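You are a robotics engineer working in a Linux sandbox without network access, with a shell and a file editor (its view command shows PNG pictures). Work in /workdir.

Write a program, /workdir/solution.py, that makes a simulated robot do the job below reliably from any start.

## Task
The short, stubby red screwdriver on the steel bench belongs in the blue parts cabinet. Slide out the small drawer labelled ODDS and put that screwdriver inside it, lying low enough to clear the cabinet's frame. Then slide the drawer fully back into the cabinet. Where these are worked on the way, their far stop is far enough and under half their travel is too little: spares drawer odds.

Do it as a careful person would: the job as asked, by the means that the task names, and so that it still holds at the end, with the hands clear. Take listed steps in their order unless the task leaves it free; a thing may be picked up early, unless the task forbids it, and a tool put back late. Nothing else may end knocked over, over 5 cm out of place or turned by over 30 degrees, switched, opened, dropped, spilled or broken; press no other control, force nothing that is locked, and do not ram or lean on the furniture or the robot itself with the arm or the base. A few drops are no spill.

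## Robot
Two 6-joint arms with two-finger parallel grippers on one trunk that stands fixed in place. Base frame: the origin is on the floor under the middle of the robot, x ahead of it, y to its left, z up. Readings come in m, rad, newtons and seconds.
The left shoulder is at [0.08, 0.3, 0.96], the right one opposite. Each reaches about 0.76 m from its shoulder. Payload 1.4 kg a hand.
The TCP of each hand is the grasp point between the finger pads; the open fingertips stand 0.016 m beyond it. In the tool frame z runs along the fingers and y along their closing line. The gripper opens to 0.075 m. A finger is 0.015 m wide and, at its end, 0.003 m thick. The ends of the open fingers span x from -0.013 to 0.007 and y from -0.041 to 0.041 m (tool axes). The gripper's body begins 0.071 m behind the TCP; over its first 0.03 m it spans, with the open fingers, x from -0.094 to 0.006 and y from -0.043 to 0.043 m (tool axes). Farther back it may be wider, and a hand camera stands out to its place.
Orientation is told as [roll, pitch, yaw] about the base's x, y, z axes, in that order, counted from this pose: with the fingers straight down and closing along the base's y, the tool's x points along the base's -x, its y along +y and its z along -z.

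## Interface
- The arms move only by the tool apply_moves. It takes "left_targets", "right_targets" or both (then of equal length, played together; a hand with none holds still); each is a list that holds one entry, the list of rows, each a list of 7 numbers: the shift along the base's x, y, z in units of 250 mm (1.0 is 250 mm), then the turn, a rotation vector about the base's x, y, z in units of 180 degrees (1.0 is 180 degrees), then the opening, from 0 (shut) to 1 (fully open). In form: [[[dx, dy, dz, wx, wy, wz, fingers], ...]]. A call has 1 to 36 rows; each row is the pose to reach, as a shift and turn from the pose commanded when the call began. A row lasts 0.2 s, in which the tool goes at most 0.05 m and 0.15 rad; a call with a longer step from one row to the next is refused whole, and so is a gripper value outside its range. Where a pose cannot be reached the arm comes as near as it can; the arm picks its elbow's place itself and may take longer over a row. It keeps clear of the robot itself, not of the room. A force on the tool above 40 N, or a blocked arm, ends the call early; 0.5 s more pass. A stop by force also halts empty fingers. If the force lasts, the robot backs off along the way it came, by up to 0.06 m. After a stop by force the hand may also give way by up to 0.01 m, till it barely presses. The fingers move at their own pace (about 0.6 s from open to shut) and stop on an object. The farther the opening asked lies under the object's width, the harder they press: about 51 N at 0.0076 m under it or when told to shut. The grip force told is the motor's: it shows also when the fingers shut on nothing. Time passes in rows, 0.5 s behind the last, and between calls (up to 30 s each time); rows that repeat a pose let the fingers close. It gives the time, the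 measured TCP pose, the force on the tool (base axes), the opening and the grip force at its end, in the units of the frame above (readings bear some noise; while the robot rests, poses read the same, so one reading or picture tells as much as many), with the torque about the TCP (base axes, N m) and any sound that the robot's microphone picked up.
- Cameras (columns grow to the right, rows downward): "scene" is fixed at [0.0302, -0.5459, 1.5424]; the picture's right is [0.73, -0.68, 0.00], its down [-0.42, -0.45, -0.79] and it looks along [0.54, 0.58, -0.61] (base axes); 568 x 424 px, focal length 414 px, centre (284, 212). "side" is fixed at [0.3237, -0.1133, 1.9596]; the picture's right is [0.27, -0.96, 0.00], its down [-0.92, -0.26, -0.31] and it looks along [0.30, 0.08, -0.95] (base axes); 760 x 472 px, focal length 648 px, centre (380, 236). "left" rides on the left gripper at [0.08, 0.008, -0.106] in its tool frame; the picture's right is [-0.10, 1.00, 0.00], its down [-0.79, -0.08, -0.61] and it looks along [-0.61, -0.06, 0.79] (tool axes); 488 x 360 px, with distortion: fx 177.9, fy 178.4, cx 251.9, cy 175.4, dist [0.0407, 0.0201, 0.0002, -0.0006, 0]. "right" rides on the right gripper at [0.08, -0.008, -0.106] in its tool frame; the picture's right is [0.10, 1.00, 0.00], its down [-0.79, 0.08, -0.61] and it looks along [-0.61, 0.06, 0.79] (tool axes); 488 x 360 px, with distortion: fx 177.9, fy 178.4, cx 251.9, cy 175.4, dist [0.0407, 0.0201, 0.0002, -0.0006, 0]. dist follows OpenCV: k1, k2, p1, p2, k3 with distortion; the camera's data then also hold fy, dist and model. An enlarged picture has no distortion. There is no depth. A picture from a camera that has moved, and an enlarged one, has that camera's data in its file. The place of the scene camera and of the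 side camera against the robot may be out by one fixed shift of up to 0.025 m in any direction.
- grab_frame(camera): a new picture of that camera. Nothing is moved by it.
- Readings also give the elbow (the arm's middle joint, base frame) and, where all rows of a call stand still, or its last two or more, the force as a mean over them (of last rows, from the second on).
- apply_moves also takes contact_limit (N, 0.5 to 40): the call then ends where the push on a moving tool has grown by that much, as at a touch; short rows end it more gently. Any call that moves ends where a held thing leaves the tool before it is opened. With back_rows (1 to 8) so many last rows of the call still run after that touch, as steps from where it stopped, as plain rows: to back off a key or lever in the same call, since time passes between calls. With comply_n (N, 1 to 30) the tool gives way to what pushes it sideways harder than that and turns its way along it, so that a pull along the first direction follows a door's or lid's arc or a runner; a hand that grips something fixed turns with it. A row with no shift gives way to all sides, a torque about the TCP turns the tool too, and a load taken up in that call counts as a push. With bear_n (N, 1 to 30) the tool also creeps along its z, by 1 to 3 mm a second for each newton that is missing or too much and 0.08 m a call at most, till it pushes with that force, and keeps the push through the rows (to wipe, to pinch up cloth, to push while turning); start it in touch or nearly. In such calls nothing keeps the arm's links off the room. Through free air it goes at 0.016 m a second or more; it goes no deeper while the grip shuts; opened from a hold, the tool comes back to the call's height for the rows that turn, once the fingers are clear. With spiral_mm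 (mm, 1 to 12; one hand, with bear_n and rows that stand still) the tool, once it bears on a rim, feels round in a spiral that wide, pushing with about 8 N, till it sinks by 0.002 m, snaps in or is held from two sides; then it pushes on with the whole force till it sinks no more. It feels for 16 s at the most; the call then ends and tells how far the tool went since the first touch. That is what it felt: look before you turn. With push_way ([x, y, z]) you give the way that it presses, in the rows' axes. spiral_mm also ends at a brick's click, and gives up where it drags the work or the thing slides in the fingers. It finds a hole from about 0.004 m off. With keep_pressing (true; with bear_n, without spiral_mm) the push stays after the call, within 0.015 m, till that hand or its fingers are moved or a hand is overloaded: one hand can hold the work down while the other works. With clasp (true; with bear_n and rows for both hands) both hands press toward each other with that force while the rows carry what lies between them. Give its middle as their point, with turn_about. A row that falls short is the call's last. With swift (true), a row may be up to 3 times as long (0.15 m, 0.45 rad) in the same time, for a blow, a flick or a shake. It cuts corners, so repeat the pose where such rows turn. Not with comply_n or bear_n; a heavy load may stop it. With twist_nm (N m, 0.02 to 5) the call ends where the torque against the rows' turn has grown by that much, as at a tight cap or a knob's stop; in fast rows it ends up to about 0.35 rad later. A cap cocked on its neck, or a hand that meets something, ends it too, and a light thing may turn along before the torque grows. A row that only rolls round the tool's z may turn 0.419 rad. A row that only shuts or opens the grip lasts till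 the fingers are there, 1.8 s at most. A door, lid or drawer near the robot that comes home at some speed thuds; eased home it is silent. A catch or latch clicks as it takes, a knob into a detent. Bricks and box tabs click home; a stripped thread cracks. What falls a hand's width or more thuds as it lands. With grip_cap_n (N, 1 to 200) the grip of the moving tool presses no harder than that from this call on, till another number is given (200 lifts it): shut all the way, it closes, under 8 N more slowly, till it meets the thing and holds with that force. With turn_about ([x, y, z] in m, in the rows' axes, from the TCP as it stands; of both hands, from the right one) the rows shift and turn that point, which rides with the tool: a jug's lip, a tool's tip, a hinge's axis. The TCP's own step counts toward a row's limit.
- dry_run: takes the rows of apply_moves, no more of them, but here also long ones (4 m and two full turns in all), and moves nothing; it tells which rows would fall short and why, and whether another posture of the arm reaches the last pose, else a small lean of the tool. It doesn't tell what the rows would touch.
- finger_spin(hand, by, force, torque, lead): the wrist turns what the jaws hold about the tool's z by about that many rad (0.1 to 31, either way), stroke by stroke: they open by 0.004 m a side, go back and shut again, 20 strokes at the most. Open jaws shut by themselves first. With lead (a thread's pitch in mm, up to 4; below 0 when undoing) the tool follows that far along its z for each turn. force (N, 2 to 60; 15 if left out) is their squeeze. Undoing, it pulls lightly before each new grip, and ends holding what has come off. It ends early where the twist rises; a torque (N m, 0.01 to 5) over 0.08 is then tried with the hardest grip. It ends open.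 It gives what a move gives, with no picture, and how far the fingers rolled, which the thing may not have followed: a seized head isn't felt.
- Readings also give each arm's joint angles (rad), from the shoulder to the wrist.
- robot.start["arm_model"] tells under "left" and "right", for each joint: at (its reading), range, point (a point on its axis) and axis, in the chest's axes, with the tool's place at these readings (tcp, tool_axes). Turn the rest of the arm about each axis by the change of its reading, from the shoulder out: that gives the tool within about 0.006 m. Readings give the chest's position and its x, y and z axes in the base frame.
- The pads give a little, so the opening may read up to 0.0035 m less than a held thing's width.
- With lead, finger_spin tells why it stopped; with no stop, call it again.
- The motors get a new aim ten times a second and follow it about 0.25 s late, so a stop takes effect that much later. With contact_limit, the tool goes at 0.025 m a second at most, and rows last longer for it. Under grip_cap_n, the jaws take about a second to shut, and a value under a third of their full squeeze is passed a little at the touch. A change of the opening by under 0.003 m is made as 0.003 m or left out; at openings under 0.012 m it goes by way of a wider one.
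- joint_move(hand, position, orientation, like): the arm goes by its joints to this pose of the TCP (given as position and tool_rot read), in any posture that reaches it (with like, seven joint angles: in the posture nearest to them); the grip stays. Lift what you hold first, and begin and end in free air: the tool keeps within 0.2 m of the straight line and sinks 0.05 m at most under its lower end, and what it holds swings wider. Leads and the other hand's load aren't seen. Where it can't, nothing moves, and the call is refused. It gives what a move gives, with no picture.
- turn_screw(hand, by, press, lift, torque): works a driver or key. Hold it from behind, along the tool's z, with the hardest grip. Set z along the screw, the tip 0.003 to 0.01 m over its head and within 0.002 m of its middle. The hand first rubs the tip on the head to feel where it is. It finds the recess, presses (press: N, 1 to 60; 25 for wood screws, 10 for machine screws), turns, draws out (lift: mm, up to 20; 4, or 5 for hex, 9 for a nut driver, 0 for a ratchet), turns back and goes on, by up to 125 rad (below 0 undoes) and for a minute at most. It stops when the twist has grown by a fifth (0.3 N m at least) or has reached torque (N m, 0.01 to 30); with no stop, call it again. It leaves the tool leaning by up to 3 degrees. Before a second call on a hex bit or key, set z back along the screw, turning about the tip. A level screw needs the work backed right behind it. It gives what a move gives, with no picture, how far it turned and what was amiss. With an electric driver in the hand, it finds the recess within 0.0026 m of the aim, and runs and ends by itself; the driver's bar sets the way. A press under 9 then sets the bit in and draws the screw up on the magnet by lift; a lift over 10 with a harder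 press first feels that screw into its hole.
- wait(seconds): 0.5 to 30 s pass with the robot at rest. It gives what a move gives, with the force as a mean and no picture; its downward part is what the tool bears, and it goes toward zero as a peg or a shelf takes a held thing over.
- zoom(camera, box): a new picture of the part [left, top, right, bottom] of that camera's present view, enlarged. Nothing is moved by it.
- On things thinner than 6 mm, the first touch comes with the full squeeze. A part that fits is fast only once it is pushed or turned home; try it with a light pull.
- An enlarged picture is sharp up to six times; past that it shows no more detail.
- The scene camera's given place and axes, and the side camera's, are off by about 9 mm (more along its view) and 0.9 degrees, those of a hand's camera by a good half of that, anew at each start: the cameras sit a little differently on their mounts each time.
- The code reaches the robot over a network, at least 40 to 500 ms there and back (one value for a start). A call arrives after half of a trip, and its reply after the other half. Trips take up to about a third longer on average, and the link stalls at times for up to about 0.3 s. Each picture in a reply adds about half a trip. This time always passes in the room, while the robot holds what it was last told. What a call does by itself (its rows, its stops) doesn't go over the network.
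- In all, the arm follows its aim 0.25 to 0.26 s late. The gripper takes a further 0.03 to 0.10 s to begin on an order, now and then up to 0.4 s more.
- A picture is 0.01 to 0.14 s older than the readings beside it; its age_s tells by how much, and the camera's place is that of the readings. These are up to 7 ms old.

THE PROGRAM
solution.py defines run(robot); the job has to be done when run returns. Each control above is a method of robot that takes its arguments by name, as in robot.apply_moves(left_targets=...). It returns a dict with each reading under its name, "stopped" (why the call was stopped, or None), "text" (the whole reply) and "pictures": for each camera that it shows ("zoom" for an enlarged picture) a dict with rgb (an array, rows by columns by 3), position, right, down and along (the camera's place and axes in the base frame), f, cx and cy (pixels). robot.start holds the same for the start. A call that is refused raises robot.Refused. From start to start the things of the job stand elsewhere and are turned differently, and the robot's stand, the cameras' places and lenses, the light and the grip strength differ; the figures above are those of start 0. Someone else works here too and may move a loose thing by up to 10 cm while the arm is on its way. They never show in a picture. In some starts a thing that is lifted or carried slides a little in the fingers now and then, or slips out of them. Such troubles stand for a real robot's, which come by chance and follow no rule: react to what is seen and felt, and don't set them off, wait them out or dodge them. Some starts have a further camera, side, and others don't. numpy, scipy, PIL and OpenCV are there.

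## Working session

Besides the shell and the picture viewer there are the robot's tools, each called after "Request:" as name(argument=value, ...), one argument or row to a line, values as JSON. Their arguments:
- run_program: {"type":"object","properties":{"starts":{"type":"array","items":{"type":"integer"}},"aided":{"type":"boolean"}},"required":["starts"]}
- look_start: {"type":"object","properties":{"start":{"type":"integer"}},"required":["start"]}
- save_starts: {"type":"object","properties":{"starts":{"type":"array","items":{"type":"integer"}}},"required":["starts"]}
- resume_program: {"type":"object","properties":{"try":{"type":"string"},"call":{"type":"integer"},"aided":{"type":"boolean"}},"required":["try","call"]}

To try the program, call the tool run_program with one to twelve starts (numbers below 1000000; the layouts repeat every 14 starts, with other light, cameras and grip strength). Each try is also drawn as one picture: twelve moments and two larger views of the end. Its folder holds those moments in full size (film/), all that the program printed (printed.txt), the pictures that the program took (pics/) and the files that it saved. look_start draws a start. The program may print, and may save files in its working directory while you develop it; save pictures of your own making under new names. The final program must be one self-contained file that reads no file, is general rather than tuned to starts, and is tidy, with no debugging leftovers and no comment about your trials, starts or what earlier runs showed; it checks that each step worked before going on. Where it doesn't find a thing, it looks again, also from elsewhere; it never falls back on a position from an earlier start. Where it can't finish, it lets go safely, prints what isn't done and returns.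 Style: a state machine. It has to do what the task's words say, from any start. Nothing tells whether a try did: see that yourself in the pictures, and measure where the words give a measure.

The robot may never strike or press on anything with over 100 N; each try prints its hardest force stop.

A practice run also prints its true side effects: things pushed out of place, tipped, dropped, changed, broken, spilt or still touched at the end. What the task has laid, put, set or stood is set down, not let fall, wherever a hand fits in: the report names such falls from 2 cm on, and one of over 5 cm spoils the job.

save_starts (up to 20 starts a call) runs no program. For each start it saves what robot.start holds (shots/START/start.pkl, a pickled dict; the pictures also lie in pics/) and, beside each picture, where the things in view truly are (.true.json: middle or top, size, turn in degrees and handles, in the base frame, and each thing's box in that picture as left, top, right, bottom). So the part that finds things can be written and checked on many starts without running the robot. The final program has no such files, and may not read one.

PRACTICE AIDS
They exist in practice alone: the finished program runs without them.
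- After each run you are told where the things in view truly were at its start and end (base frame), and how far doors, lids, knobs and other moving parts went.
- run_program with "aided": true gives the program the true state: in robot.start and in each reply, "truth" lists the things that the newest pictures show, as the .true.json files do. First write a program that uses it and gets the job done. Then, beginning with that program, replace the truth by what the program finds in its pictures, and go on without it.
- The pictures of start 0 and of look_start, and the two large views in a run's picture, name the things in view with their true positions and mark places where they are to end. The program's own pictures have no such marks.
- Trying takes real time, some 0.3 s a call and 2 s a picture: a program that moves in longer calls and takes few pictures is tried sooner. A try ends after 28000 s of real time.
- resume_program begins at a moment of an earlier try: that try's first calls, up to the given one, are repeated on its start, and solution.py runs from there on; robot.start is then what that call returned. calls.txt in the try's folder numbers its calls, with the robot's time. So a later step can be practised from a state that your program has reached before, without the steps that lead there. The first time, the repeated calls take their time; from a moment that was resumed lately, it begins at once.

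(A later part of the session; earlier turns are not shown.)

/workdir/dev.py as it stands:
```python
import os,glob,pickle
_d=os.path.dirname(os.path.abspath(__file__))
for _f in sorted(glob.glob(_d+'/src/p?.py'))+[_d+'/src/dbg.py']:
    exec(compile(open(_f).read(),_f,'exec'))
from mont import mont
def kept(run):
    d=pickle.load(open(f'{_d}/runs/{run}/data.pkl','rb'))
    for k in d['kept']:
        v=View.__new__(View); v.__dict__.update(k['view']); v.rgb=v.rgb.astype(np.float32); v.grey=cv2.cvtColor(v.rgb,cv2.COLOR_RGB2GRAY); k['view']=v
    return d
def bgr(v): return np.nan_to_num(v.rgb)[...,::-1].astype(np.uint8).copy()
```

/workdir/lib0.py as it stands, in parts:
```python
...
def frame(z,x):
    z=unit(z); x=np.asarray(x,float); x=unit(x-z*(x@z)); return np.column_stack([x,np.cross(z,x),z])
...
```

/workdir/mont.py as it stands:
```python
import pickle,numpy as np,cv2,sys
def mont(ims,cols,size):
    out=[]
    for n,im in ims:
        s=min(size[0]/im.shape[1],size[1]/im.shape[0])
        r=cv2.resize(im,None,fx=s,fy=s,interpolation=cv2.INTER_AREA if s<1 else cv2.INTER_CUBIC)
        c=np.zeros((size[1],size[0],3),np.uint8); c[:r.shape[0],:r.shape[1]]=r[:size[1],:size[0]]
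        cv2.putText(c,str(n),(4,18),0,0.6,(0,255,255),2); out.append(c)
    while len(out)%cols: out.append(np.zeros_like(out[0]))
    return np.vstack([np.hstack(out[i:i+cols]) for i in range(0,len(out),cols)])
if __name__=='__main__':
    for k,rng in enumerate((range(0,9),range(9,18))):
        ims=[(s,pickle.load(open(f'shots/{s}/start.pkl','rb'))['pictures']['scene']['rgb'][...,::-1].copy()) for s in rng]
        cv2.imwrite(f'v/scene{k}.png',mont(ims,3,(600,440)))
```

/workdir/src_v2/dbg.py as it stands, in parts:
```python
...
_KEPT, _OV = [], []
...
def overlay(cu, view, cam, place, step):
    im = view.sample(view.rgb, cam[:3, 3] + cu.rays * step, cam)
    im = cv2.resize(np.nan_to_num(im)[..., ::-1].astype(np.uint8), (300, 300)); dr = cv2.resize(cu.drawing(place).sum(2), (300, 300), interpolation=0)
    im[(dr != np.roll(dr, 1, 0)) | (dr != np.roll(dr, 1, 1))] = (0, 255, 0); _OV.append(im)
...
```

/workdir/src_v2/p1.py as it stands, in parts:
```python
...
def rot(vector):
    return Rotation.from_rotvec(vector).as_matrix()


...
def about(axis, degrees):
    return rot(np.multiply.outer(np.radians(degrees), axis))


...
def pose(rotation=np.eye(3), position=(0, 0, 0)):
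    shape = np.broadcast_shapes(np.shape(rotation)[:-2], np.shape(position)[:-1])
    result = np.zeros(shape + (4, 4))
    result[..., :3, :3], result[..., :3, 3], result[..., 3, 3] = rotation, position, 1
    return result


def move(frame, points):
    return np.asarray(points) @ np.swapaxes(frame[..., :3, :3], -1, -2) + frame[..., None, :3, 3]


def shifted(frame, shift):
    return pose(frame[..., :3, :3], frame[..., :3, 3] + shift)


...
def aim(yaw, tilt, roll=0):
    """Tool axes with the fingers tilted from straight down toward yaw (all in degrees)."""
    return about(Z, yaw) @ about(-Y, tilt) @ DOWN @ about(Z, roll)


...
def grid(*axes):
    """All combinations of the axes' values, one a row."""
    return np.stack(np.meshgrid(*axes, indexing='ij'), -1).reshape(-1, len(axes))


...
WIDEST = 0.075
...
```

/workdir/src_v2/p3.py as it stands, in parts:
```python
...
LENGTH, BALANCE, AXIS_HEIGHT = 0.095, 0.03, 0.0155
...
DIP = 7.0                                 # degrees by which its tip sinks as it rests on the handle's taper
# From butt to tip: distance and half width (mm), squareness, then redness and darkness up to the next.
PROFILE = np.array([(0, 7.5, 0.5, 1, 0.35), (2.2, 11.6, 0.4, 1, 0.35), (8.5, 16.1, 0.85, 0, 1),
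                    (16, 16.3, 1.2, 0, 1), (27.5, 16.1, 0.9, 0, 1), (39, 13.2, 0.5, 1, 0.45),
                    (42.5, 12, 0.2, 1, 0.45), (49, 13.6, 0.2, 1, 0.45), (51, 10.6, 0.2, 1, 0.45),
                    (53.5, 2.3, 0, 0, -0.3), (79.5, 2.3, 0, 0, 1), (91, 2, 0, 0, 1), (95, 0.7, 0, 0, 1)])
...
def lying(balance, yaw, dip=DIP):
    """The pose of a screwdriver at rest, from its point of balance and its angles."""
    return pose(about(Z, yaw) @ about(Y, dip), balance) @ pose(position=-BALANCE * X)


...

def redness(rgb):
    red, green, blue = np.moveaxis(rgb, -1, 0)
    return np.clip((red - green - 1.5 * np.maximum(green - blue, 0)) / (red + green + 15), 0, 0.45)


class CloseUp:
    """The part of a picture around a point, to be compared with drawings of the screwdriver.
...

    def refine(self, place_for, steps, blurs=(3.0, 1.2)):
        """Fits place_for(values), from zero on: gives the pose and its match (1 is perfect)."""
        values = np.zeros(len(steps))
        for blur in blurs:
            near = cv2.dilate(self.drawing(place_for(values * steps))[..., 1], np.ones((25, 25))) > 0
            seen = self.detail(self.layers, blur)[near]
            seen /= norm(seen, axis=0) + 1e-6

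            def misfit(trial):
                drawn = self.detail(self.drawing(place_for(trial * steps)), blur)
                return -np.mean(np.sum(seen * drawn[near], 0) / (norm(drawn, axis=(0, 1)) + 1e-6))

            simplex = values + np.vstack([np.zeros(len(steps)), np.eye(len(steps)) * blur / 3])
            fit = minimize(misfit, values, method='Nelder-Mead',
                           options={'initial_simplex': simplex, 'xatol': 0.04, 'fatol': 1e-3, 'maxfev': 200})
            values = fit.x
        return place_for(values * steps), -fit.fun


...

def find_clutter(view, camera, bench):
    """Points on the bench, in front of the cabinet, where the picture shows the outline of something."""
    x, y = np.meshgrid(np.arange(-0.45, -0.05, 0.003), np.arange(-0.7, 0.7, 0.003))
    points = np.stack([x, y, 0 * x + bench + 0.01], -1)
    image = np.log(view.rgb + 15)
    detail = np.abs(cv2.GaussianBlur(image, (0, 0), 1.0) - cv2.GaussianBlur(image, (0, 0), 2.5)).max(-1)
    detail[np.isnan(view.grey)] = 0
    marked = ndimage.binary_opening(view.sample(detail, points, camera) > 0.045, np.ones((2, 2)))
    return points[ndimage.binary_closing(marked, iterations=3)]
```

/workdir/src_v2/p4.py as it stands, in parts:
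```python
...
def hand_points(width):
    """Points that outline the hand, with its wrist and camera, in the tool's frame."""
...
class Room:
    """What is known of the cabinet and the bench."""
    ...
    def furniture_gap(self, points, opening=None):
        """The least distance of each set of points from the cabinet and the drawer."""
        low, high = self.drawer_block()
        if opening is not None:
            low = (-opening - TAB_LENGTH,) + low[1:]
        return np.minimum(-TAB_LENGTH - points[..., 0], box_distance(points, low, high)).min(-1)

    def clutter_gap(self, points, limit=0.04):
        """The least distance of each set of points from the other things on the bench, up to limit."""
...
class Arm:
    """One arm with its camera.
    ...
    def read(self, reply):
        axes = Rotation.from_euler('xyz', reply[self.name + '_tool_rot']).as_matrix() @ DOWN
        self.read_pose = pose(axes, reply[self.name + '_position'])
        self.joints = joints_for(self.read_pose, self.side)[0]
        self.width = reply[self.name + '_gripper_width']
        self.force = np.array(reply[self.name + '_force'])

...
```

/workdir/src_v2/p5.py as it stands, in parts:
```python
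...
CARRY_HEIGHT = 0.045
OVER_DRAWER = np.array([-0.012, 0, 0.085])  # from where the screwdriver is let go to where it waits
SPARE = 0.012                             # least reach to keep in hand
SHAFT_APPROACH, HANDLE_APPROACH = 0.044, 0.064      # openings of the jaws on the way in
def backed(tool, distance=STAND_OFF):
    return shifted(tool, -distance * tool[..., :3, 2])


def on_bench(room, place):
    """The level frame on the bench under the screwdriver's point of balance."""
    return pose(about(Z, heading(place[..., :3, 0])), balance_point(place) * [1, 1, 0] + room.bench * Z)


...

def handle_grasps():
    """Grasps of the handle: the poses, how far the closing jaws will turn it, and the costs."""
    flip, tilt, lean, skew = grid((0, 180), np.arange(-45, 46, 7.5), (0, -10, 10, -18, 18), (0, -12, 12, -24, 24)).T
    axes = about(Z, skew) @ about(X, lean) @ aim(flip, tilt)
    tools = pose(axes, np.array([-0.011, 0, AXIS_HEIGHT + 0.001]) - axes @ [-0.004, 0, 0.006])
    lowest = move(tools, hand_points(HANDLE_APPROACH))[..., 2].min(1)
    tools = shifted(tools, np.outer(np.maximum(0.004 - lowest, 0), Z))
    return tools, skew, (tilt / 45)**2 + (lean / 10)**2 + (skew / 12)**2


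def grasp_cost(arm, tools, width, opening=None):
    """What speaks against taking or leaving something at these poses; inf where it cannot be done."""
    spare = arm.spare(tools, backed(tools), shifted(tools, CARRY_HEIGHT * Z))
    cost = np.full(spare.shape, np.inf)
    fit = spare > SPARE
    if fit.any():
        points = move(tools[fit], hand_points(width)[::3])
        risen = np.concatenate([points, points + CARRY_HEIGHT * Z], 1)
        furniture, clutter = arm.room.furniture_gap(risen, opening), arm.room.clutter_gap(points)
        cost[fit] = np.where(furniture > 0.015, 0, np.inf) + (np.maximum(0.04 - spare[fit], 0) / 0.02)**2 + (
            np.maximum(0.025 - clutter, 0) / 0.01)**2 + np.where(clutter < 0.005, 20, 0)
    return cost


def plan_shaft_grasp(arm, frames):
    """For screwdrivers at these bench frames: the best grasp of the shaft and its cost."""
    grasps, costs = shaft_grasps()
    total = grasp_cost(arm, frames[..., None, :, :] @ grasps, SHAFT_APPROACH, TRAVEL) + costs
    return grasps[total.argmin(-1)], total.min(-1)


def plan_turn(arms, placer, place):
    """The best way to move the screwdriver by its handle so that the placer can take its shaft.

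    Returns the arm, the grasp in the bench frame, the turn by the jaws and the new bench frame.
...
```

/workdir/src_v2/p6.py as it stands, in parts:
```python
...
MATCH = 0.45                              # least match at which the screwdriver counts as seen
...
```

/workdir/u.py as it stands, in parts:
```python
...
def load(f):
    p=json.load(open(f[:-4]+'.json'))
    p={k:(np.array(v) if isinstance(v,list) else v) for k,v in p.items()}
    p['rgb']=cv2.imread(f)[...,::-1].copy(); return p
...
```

View /workdir/v/a.png

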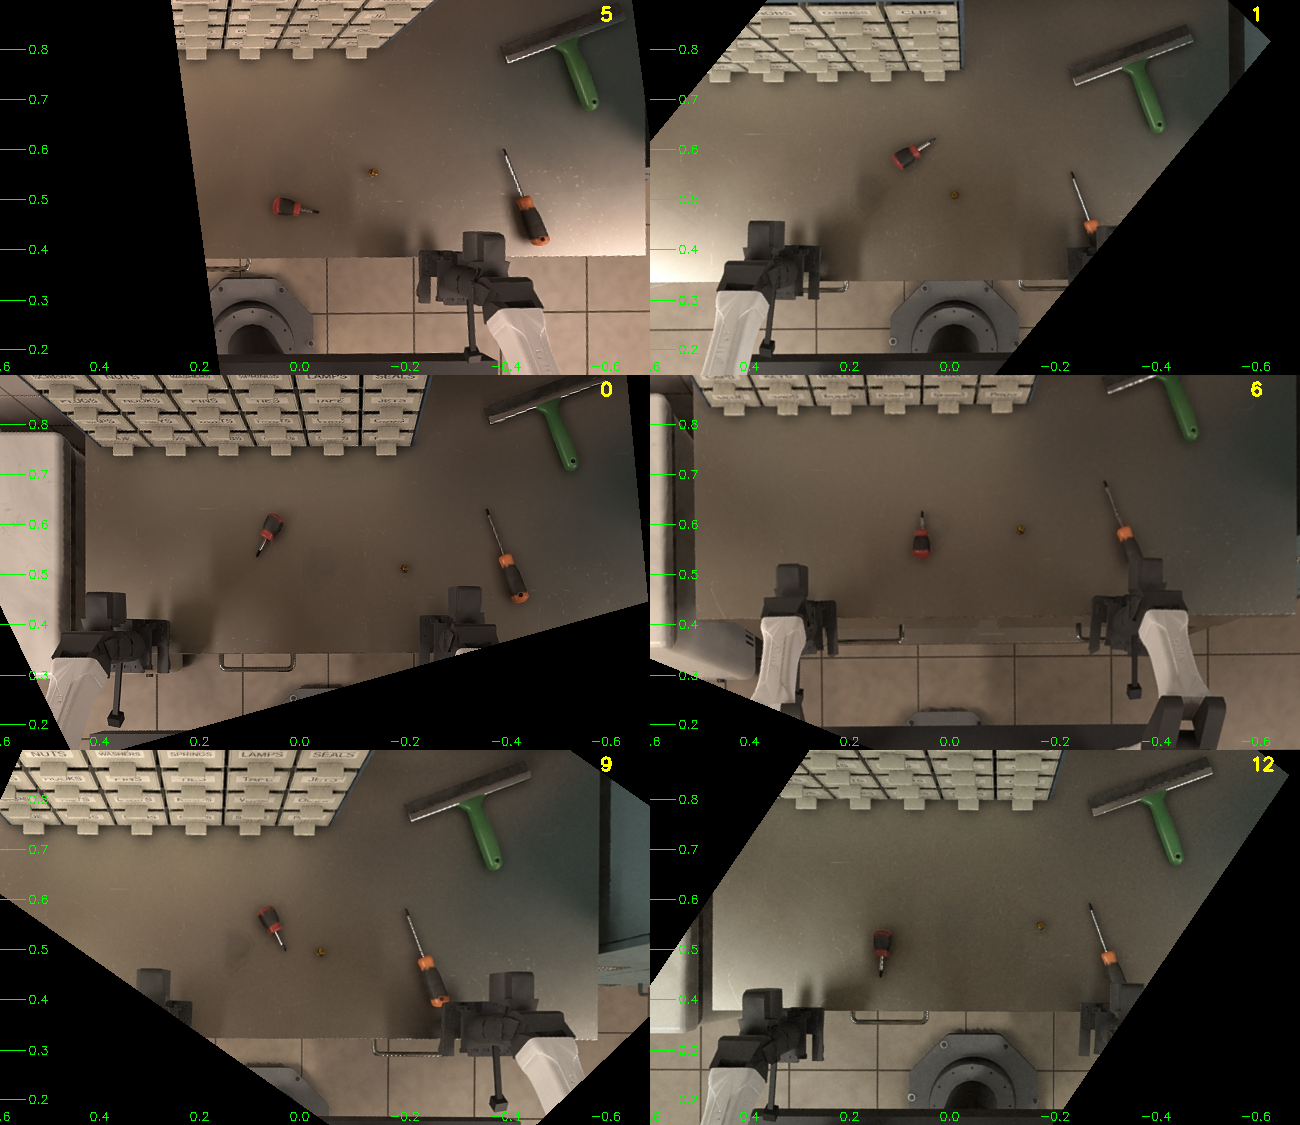

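```bash
cd /workdir
python3 - <<'E'
import re
p=open('src/p5.py').read()
old=p[p.index('def handle_grasps'):p.index('def plan_shaft_grasp')]
new='''def handle_grasps():
    """Grasps of the handle: the poses, how far the closing jaws will turn it, and the costs.

    The steep, square ones are cheap; the slanting and skew ones serve at the end of the reach.
    """
    flip, tilt, lean, skew, along = grid((0, 180), (-35, -25, -12, 0, 12, 22, 30, 37, 44, 49, 53), (0, -10, 10, -18, 18),
                                         np.arange(-60, 61, 12), (-0.011, -0.018, 0.002)).T
    axes = about(Z, skew) @ about(X, lean) @ aim(flip, tilt)
    tools = pose(axes, np.outer(along, X) + AXIS_HEIGHT * Z - axes @ [-0.003, 0, 0.007])
    hand = hand_points(WIDEST)
    rise = np.maximum(0.004 - move(tools, hand)[..., 2].min(1), 0.001)
    tools = shifted(tools, np.outer(rise, Z))
    at_rest = inv(lying(AXIS_HEIGHT * Z, 0))
    gap = np.min([screwdriver_gap(move(at_rest @ backed(tools, distance), hand)) for distance in (0, 0.015, 0.03)], 0)
    costs = (tilt / 45)**2 + (lean / 10)**2 + (skew / 14)**2 + ((along + 0.011) / 0.007)**2 + (rise / 0.006)**2
    fit = (gap > 0.005) & (rise < 0.01)
    return tools[fit], skew[fit], costs[fit]


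def grasp_cost(arm, tools, width, opening=None):
    """What speaks against taking or leaving something at these poses; inf where it cannot be done."""
    spare = arm.spare(tools, backed(tools))
    cost = np.full(spare.shape, np.inf)
    fit = spare > LAST_SPARE
    if fit.any():
        points = move(tools[fit], hand_points(width)[::3])
        risen = np.concatenate([points, points + CARRY_HEIGHT * Z], 1)
        furniture, clutter = arm.room.furniture_gap(risen, opening), arm.room.clutter_gap(points)
        cost[fit] = (np.where(furniture > 0.012, 0, np.inf) + (np.maximum(0.04 - spare[fit], 0) / 0.016)**3
                     + (np.maximum(0.025 - clutter, 0) / 0.01)**2 + np.where(clutter < 0.005, 20, 0))
    return cost


'''
p=p.replace(old,new)
p=p.replace("SPARE = 0.012                             # least reach to keep in hand","SPARE, LAST_SPARE = 0.012, 0.005          # least reach to keep in hand: as a rule, and at a pinch")
open('src/p5.py','w').write(p)
p=open('src/p3.py').read()
p=p.replace('''def redness(rgb):''','''def screwdriver_gap(points):
    """The least distance from the screwdriver of each set of points, given in its frame."""
    along, aside = points[..., 0], norm(points[..., 1:], axis=-1)
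    radius = np.max([np.interp(along + shift, *PROFILE.T[:2] / 1000) for shift in (-0.003, 0.003)], 0)
    return np.hypot(along - along.clip(0, LENGTH), np.maximum(aside - radius, 0)).min(-1)


def redness(rgb):''')
open('src/p3.py','w').write(p)
E
cat > t16.py <<'E'
from dev import *
import dev,time; dev.note=lambda *a:None
class Fake:
    start=pickle.load(open('shots/0/start.pkl','rb')); Refused=KeyError
t=time.time(); G,sk,c=handle_grasps(); print(len(G),time.time()-t,np.unique(sk,return_counts=True))
for nm,o in(('B',[.801,-.133,1.003]),):
    o=np.array(o); room=Room(); room.cells=grid(range(6),range(-1,4)); arms=[Arm(Fake,n,room) for n in('left','right')]
    for a in arms: a.errors[6:9]=-o
    print(nm,'feasible yaws of 12; cols y=-.2...3')
    for x in np.arange(.62,o[0]-.04,.02):
        row=[]
        for y in np.arange(-.2,.31,.05):
            n=0
            for yaw in range(0,360,30):
                f=on_bench(room,lying(np.array([x,y,.8955])-o,yaw)); n+=min(grasp_cost(a,f@G,WIDEST).min() for a in arms)<np.inf
            row.append(int(n))
        print(round(x,2),row)
E
time python3 t16.py
```

```text
1812 0.2338087558746338 (array([-60., -48., -36., -24., -12.,   0.,  12.,  24.,  36.,  48.,  60.]), array([ 77, 140, 194, 198, 198, 198, 198, 198, 194, 140,  77]))
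B feasible yaws of 12; cols y=-.2...3
0.62 [12, 12, 12, 12, 12, 12, 12, 12, 12, 12, 12]
0.64 [12, 12, 12, 12, 12, 12, 12, 12, 12, 12, 12]
0.66 [12, 12, 12, 12, 12, 12, 12, 12, 12, 12, 12]
0.68 [12, 12, 12, 12, 10, 12, 12, 12, 12, 12, 12]
0.7 [12, 12, 12, 8, 0, 8, 12, 12, 12, 12, 12]
0.72 [12, 12, 4, 0, 0, 0, 4, 12, 12, 12, 12]
0.74 [8, 4, 0, 0, 0, 0, 0, 4, 8, 10, 10]
0.76 [0, 0, 0, 0, 0, 0, 0, 0, 0, 3, 3]
real	0m6.385s
user	0m6.325s
sys	0m0.156s
```

```bash
cd /workdir && python3 - <<'E'
p=open('src/p3.py').read()
p=p.replace('''    def refine(self, place_for, steps, blurs=(3.0, 1.2)):
        """Fits place_for(values), from zero on: gives the pose and its match (1 is perfect)."""''','''    def refine(self, place_for, steps, blurs=(3.0, 1.2), reluctance=0.0):
        """Fits place_for(values), from zero on: gives the pose and its match (1 is perfect)."""''')
p=p.replace('''                return -np.mean(np.sum(seen * drawn[near], 0) / (norm(drawn, axis=(0, 1)) + 1e-6))
''','''                match = np.mean(np.sum(seen * drawn[near], 0) / (norm(drawn, axis=(0, 1)) + 1e-6))
                return reluctance * trial @ trial - match
''')
p=p.replace('''def find_clutter(''','''def fit_held(view, mount, expected):
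    """The screwdriver that the jaws hold by its shaft: its pose in the tool's frame and the match."""
    pads, held = pose(position=(-0.002, 0, 0.008)), shifted(expected, -expected[1, 3] * Y)
    close, fits = CloseUp(view, mount, move(held, [0.025 * X])[0], 0.0006, 90), []
    for swing in (0, 0.25, -0.25, 0.5, -0.5):
        fits.append(close.refine(
            lambda change: pads @ pose(rot((swing + change[0]) * Y)) @ inv(pads) @ held @ pose(rot(change[1] * X), change[2:]),
            np.array([0.1, 0.1, 0.004, 0.002, 0.001]), (5.0, 2.5, 1.5), 0.008))
        if fits[-1][1] > MATCH:
            break
    overlay(close, view, mount, max(fits, key=lambda fit: fit[1])[0], 0.0006)  #DBG
    return max(fits, key=lambda fit: fit[1])


def find_clutter(''')
p=p.replace('''# From butt to tip:''','''MATCH = 0.45                              # least match at which it counts as seen
# From butt to tip:''')
open('src/p3.py','w').write(p)
E
cat > t18.py <<'E'
from dev import *
import dev,re,sys
ims=[]
for run in sorted(os.path.basename(p) for p in glob.glob('runs/00[78]_*')):
    K=kept(run)['kept']; L=open(f'runs/{run}/log.txt').read()
    first=None
    for i in re.findall(r'pic (\d+)\n  load',L):
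        k=K[int(i)]; first=k['load'] if first is None else first
        p,m=fit_held(k['view'],k['mount'],first)
        ang=lambda p: np.degrees(np.arctan2(-p[0,0],p[2,0]))
        print(run,i,round(m,2),'swing',round(ang(p)-ang(first),1),'butt',(p[:3,3]-first[:3,3])*1000,'tip',(move(p,[.09*X])-move(first,[.09*X]))[0]*1000)
        first=p
O=[cv2.resize(o,(200,200)) for o in dev._OV[:24]]
cv2.imwrite('v/a.png',np.vstack([np.hstack(O[i:i+6]) for i in range(0,24,6)]))
E
time python3 t18.py
```

```text
007_start14 25 0.68 swing 1.4 butt [-0.6  0.9  3.5] tip [-2.1  0.9  1.8]
007_start14 27 0.57 swing 0.7 butt [0.3 0.2 0.8] tip [-0.4  0.2  0. ]
007_start15 30 0.69 swing 1.3 butt [-0.2  0.1  2.7] tip [-1.6  0.1  1.2]
007_start15 32 0.6 swing -0.2 butt [-0.5 -0.2  0.5] tip [-0.3 -0.2  0.7]
007_start16 26 0.6 swing 0.8 butt [-0.5 -0.3  1.4] tip [-1.4 -0.3  0.4]
007_start16 28 0.53 swing -0.1 butt [-0.4  0.1  0.3] tip [-0.3  0.1  0.4]
007_start18 26 0.55 swing 1.4 butt [-0.2  0.1  2.5] tip [-1.7  0.1  0.8]
007_start18 28 0.59 swing 0.3 butt [-0.3  0.3  0.7] tip [-0.6  0.3  0.3]
007_start19 26 0.71 swing 0.6 butt [0.  0.7 1. ] tip [-0.6  0.7  0.3]
007_start20 25 0.69 swing 0.5 butt [0.9 0.8 0. ] tip [ 0.3  0.8 -0.6]
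007_start20 27 0.59 swing 2.6 butt [1.9 0.4 2.9] tip [-0.7  0.4 -0.1]
008_start21 23 0.71 swing 0.7 butt [-0.4 -0.6  1.7] tip [-1.2 -0.6  0.8]
008_start21 25 0.62 swing 0.2 butt [-0.3 -0.1  0.4] tip [-0.6 -0.1  0.2]
008_start22 22 0.64 swing 1.3 butt [-0.4 -0.5  3.3] tip [-1.8 -0.5  1.9]
008_start22 24 0.57 swing -0.6 butt [-0.2 -0.  -0.9] tip [ 0.5 -0.  -0.2]
008_start23 32 0.64 swing 1.9 butt [-0.2 -0.3  3.7] tip [-2.2 -0.3  1.5]
008_start23 34 0.6 swing 1.0 butt [ 0.5 -0.2  1.6] tip [-0.5 -0.2  0.3]
008_start24 22 0.7 swing 0.2 butt [-0.9 -0.1  0.9] tip [-1.1 -0.1  0.7]
008_start24 24 0.6 swing 2.1 butt [1.8 0.1 2.2] tip [-0.4  0.1 -0.3]
008_start25 28 0.7 swing -0.4 butt [ 0.3 -0.6 -1.3] tip [ 0.8 -0.6 -0.8]
008_start25 30 0.58 swing 4.0 butt [3.1 0.4 4.6] tip [-1.   0.4 -0.1]
008_start26 27 0.7 swing 1.0 butt [-0.8 -0.3  2.8] tip [-1.9 -0.3  1.6]
008_start26 29 0.6 swing -0.3 butt [-0.3  0.1 -0.1] tip [-0.   0.1  0.2]
008_start27 27 0.71 swing 0.9 butt [-0.3  0.3  2.3] tip [-1.2  0.3  1.3]
008_start27 29 0.62 swing -0.2 butt [-0.7  0.2  0.5] tip [-0.5  0.2  0.7]
real	0m23.404s
user	0m22.655s
sys	0m0.602s
```

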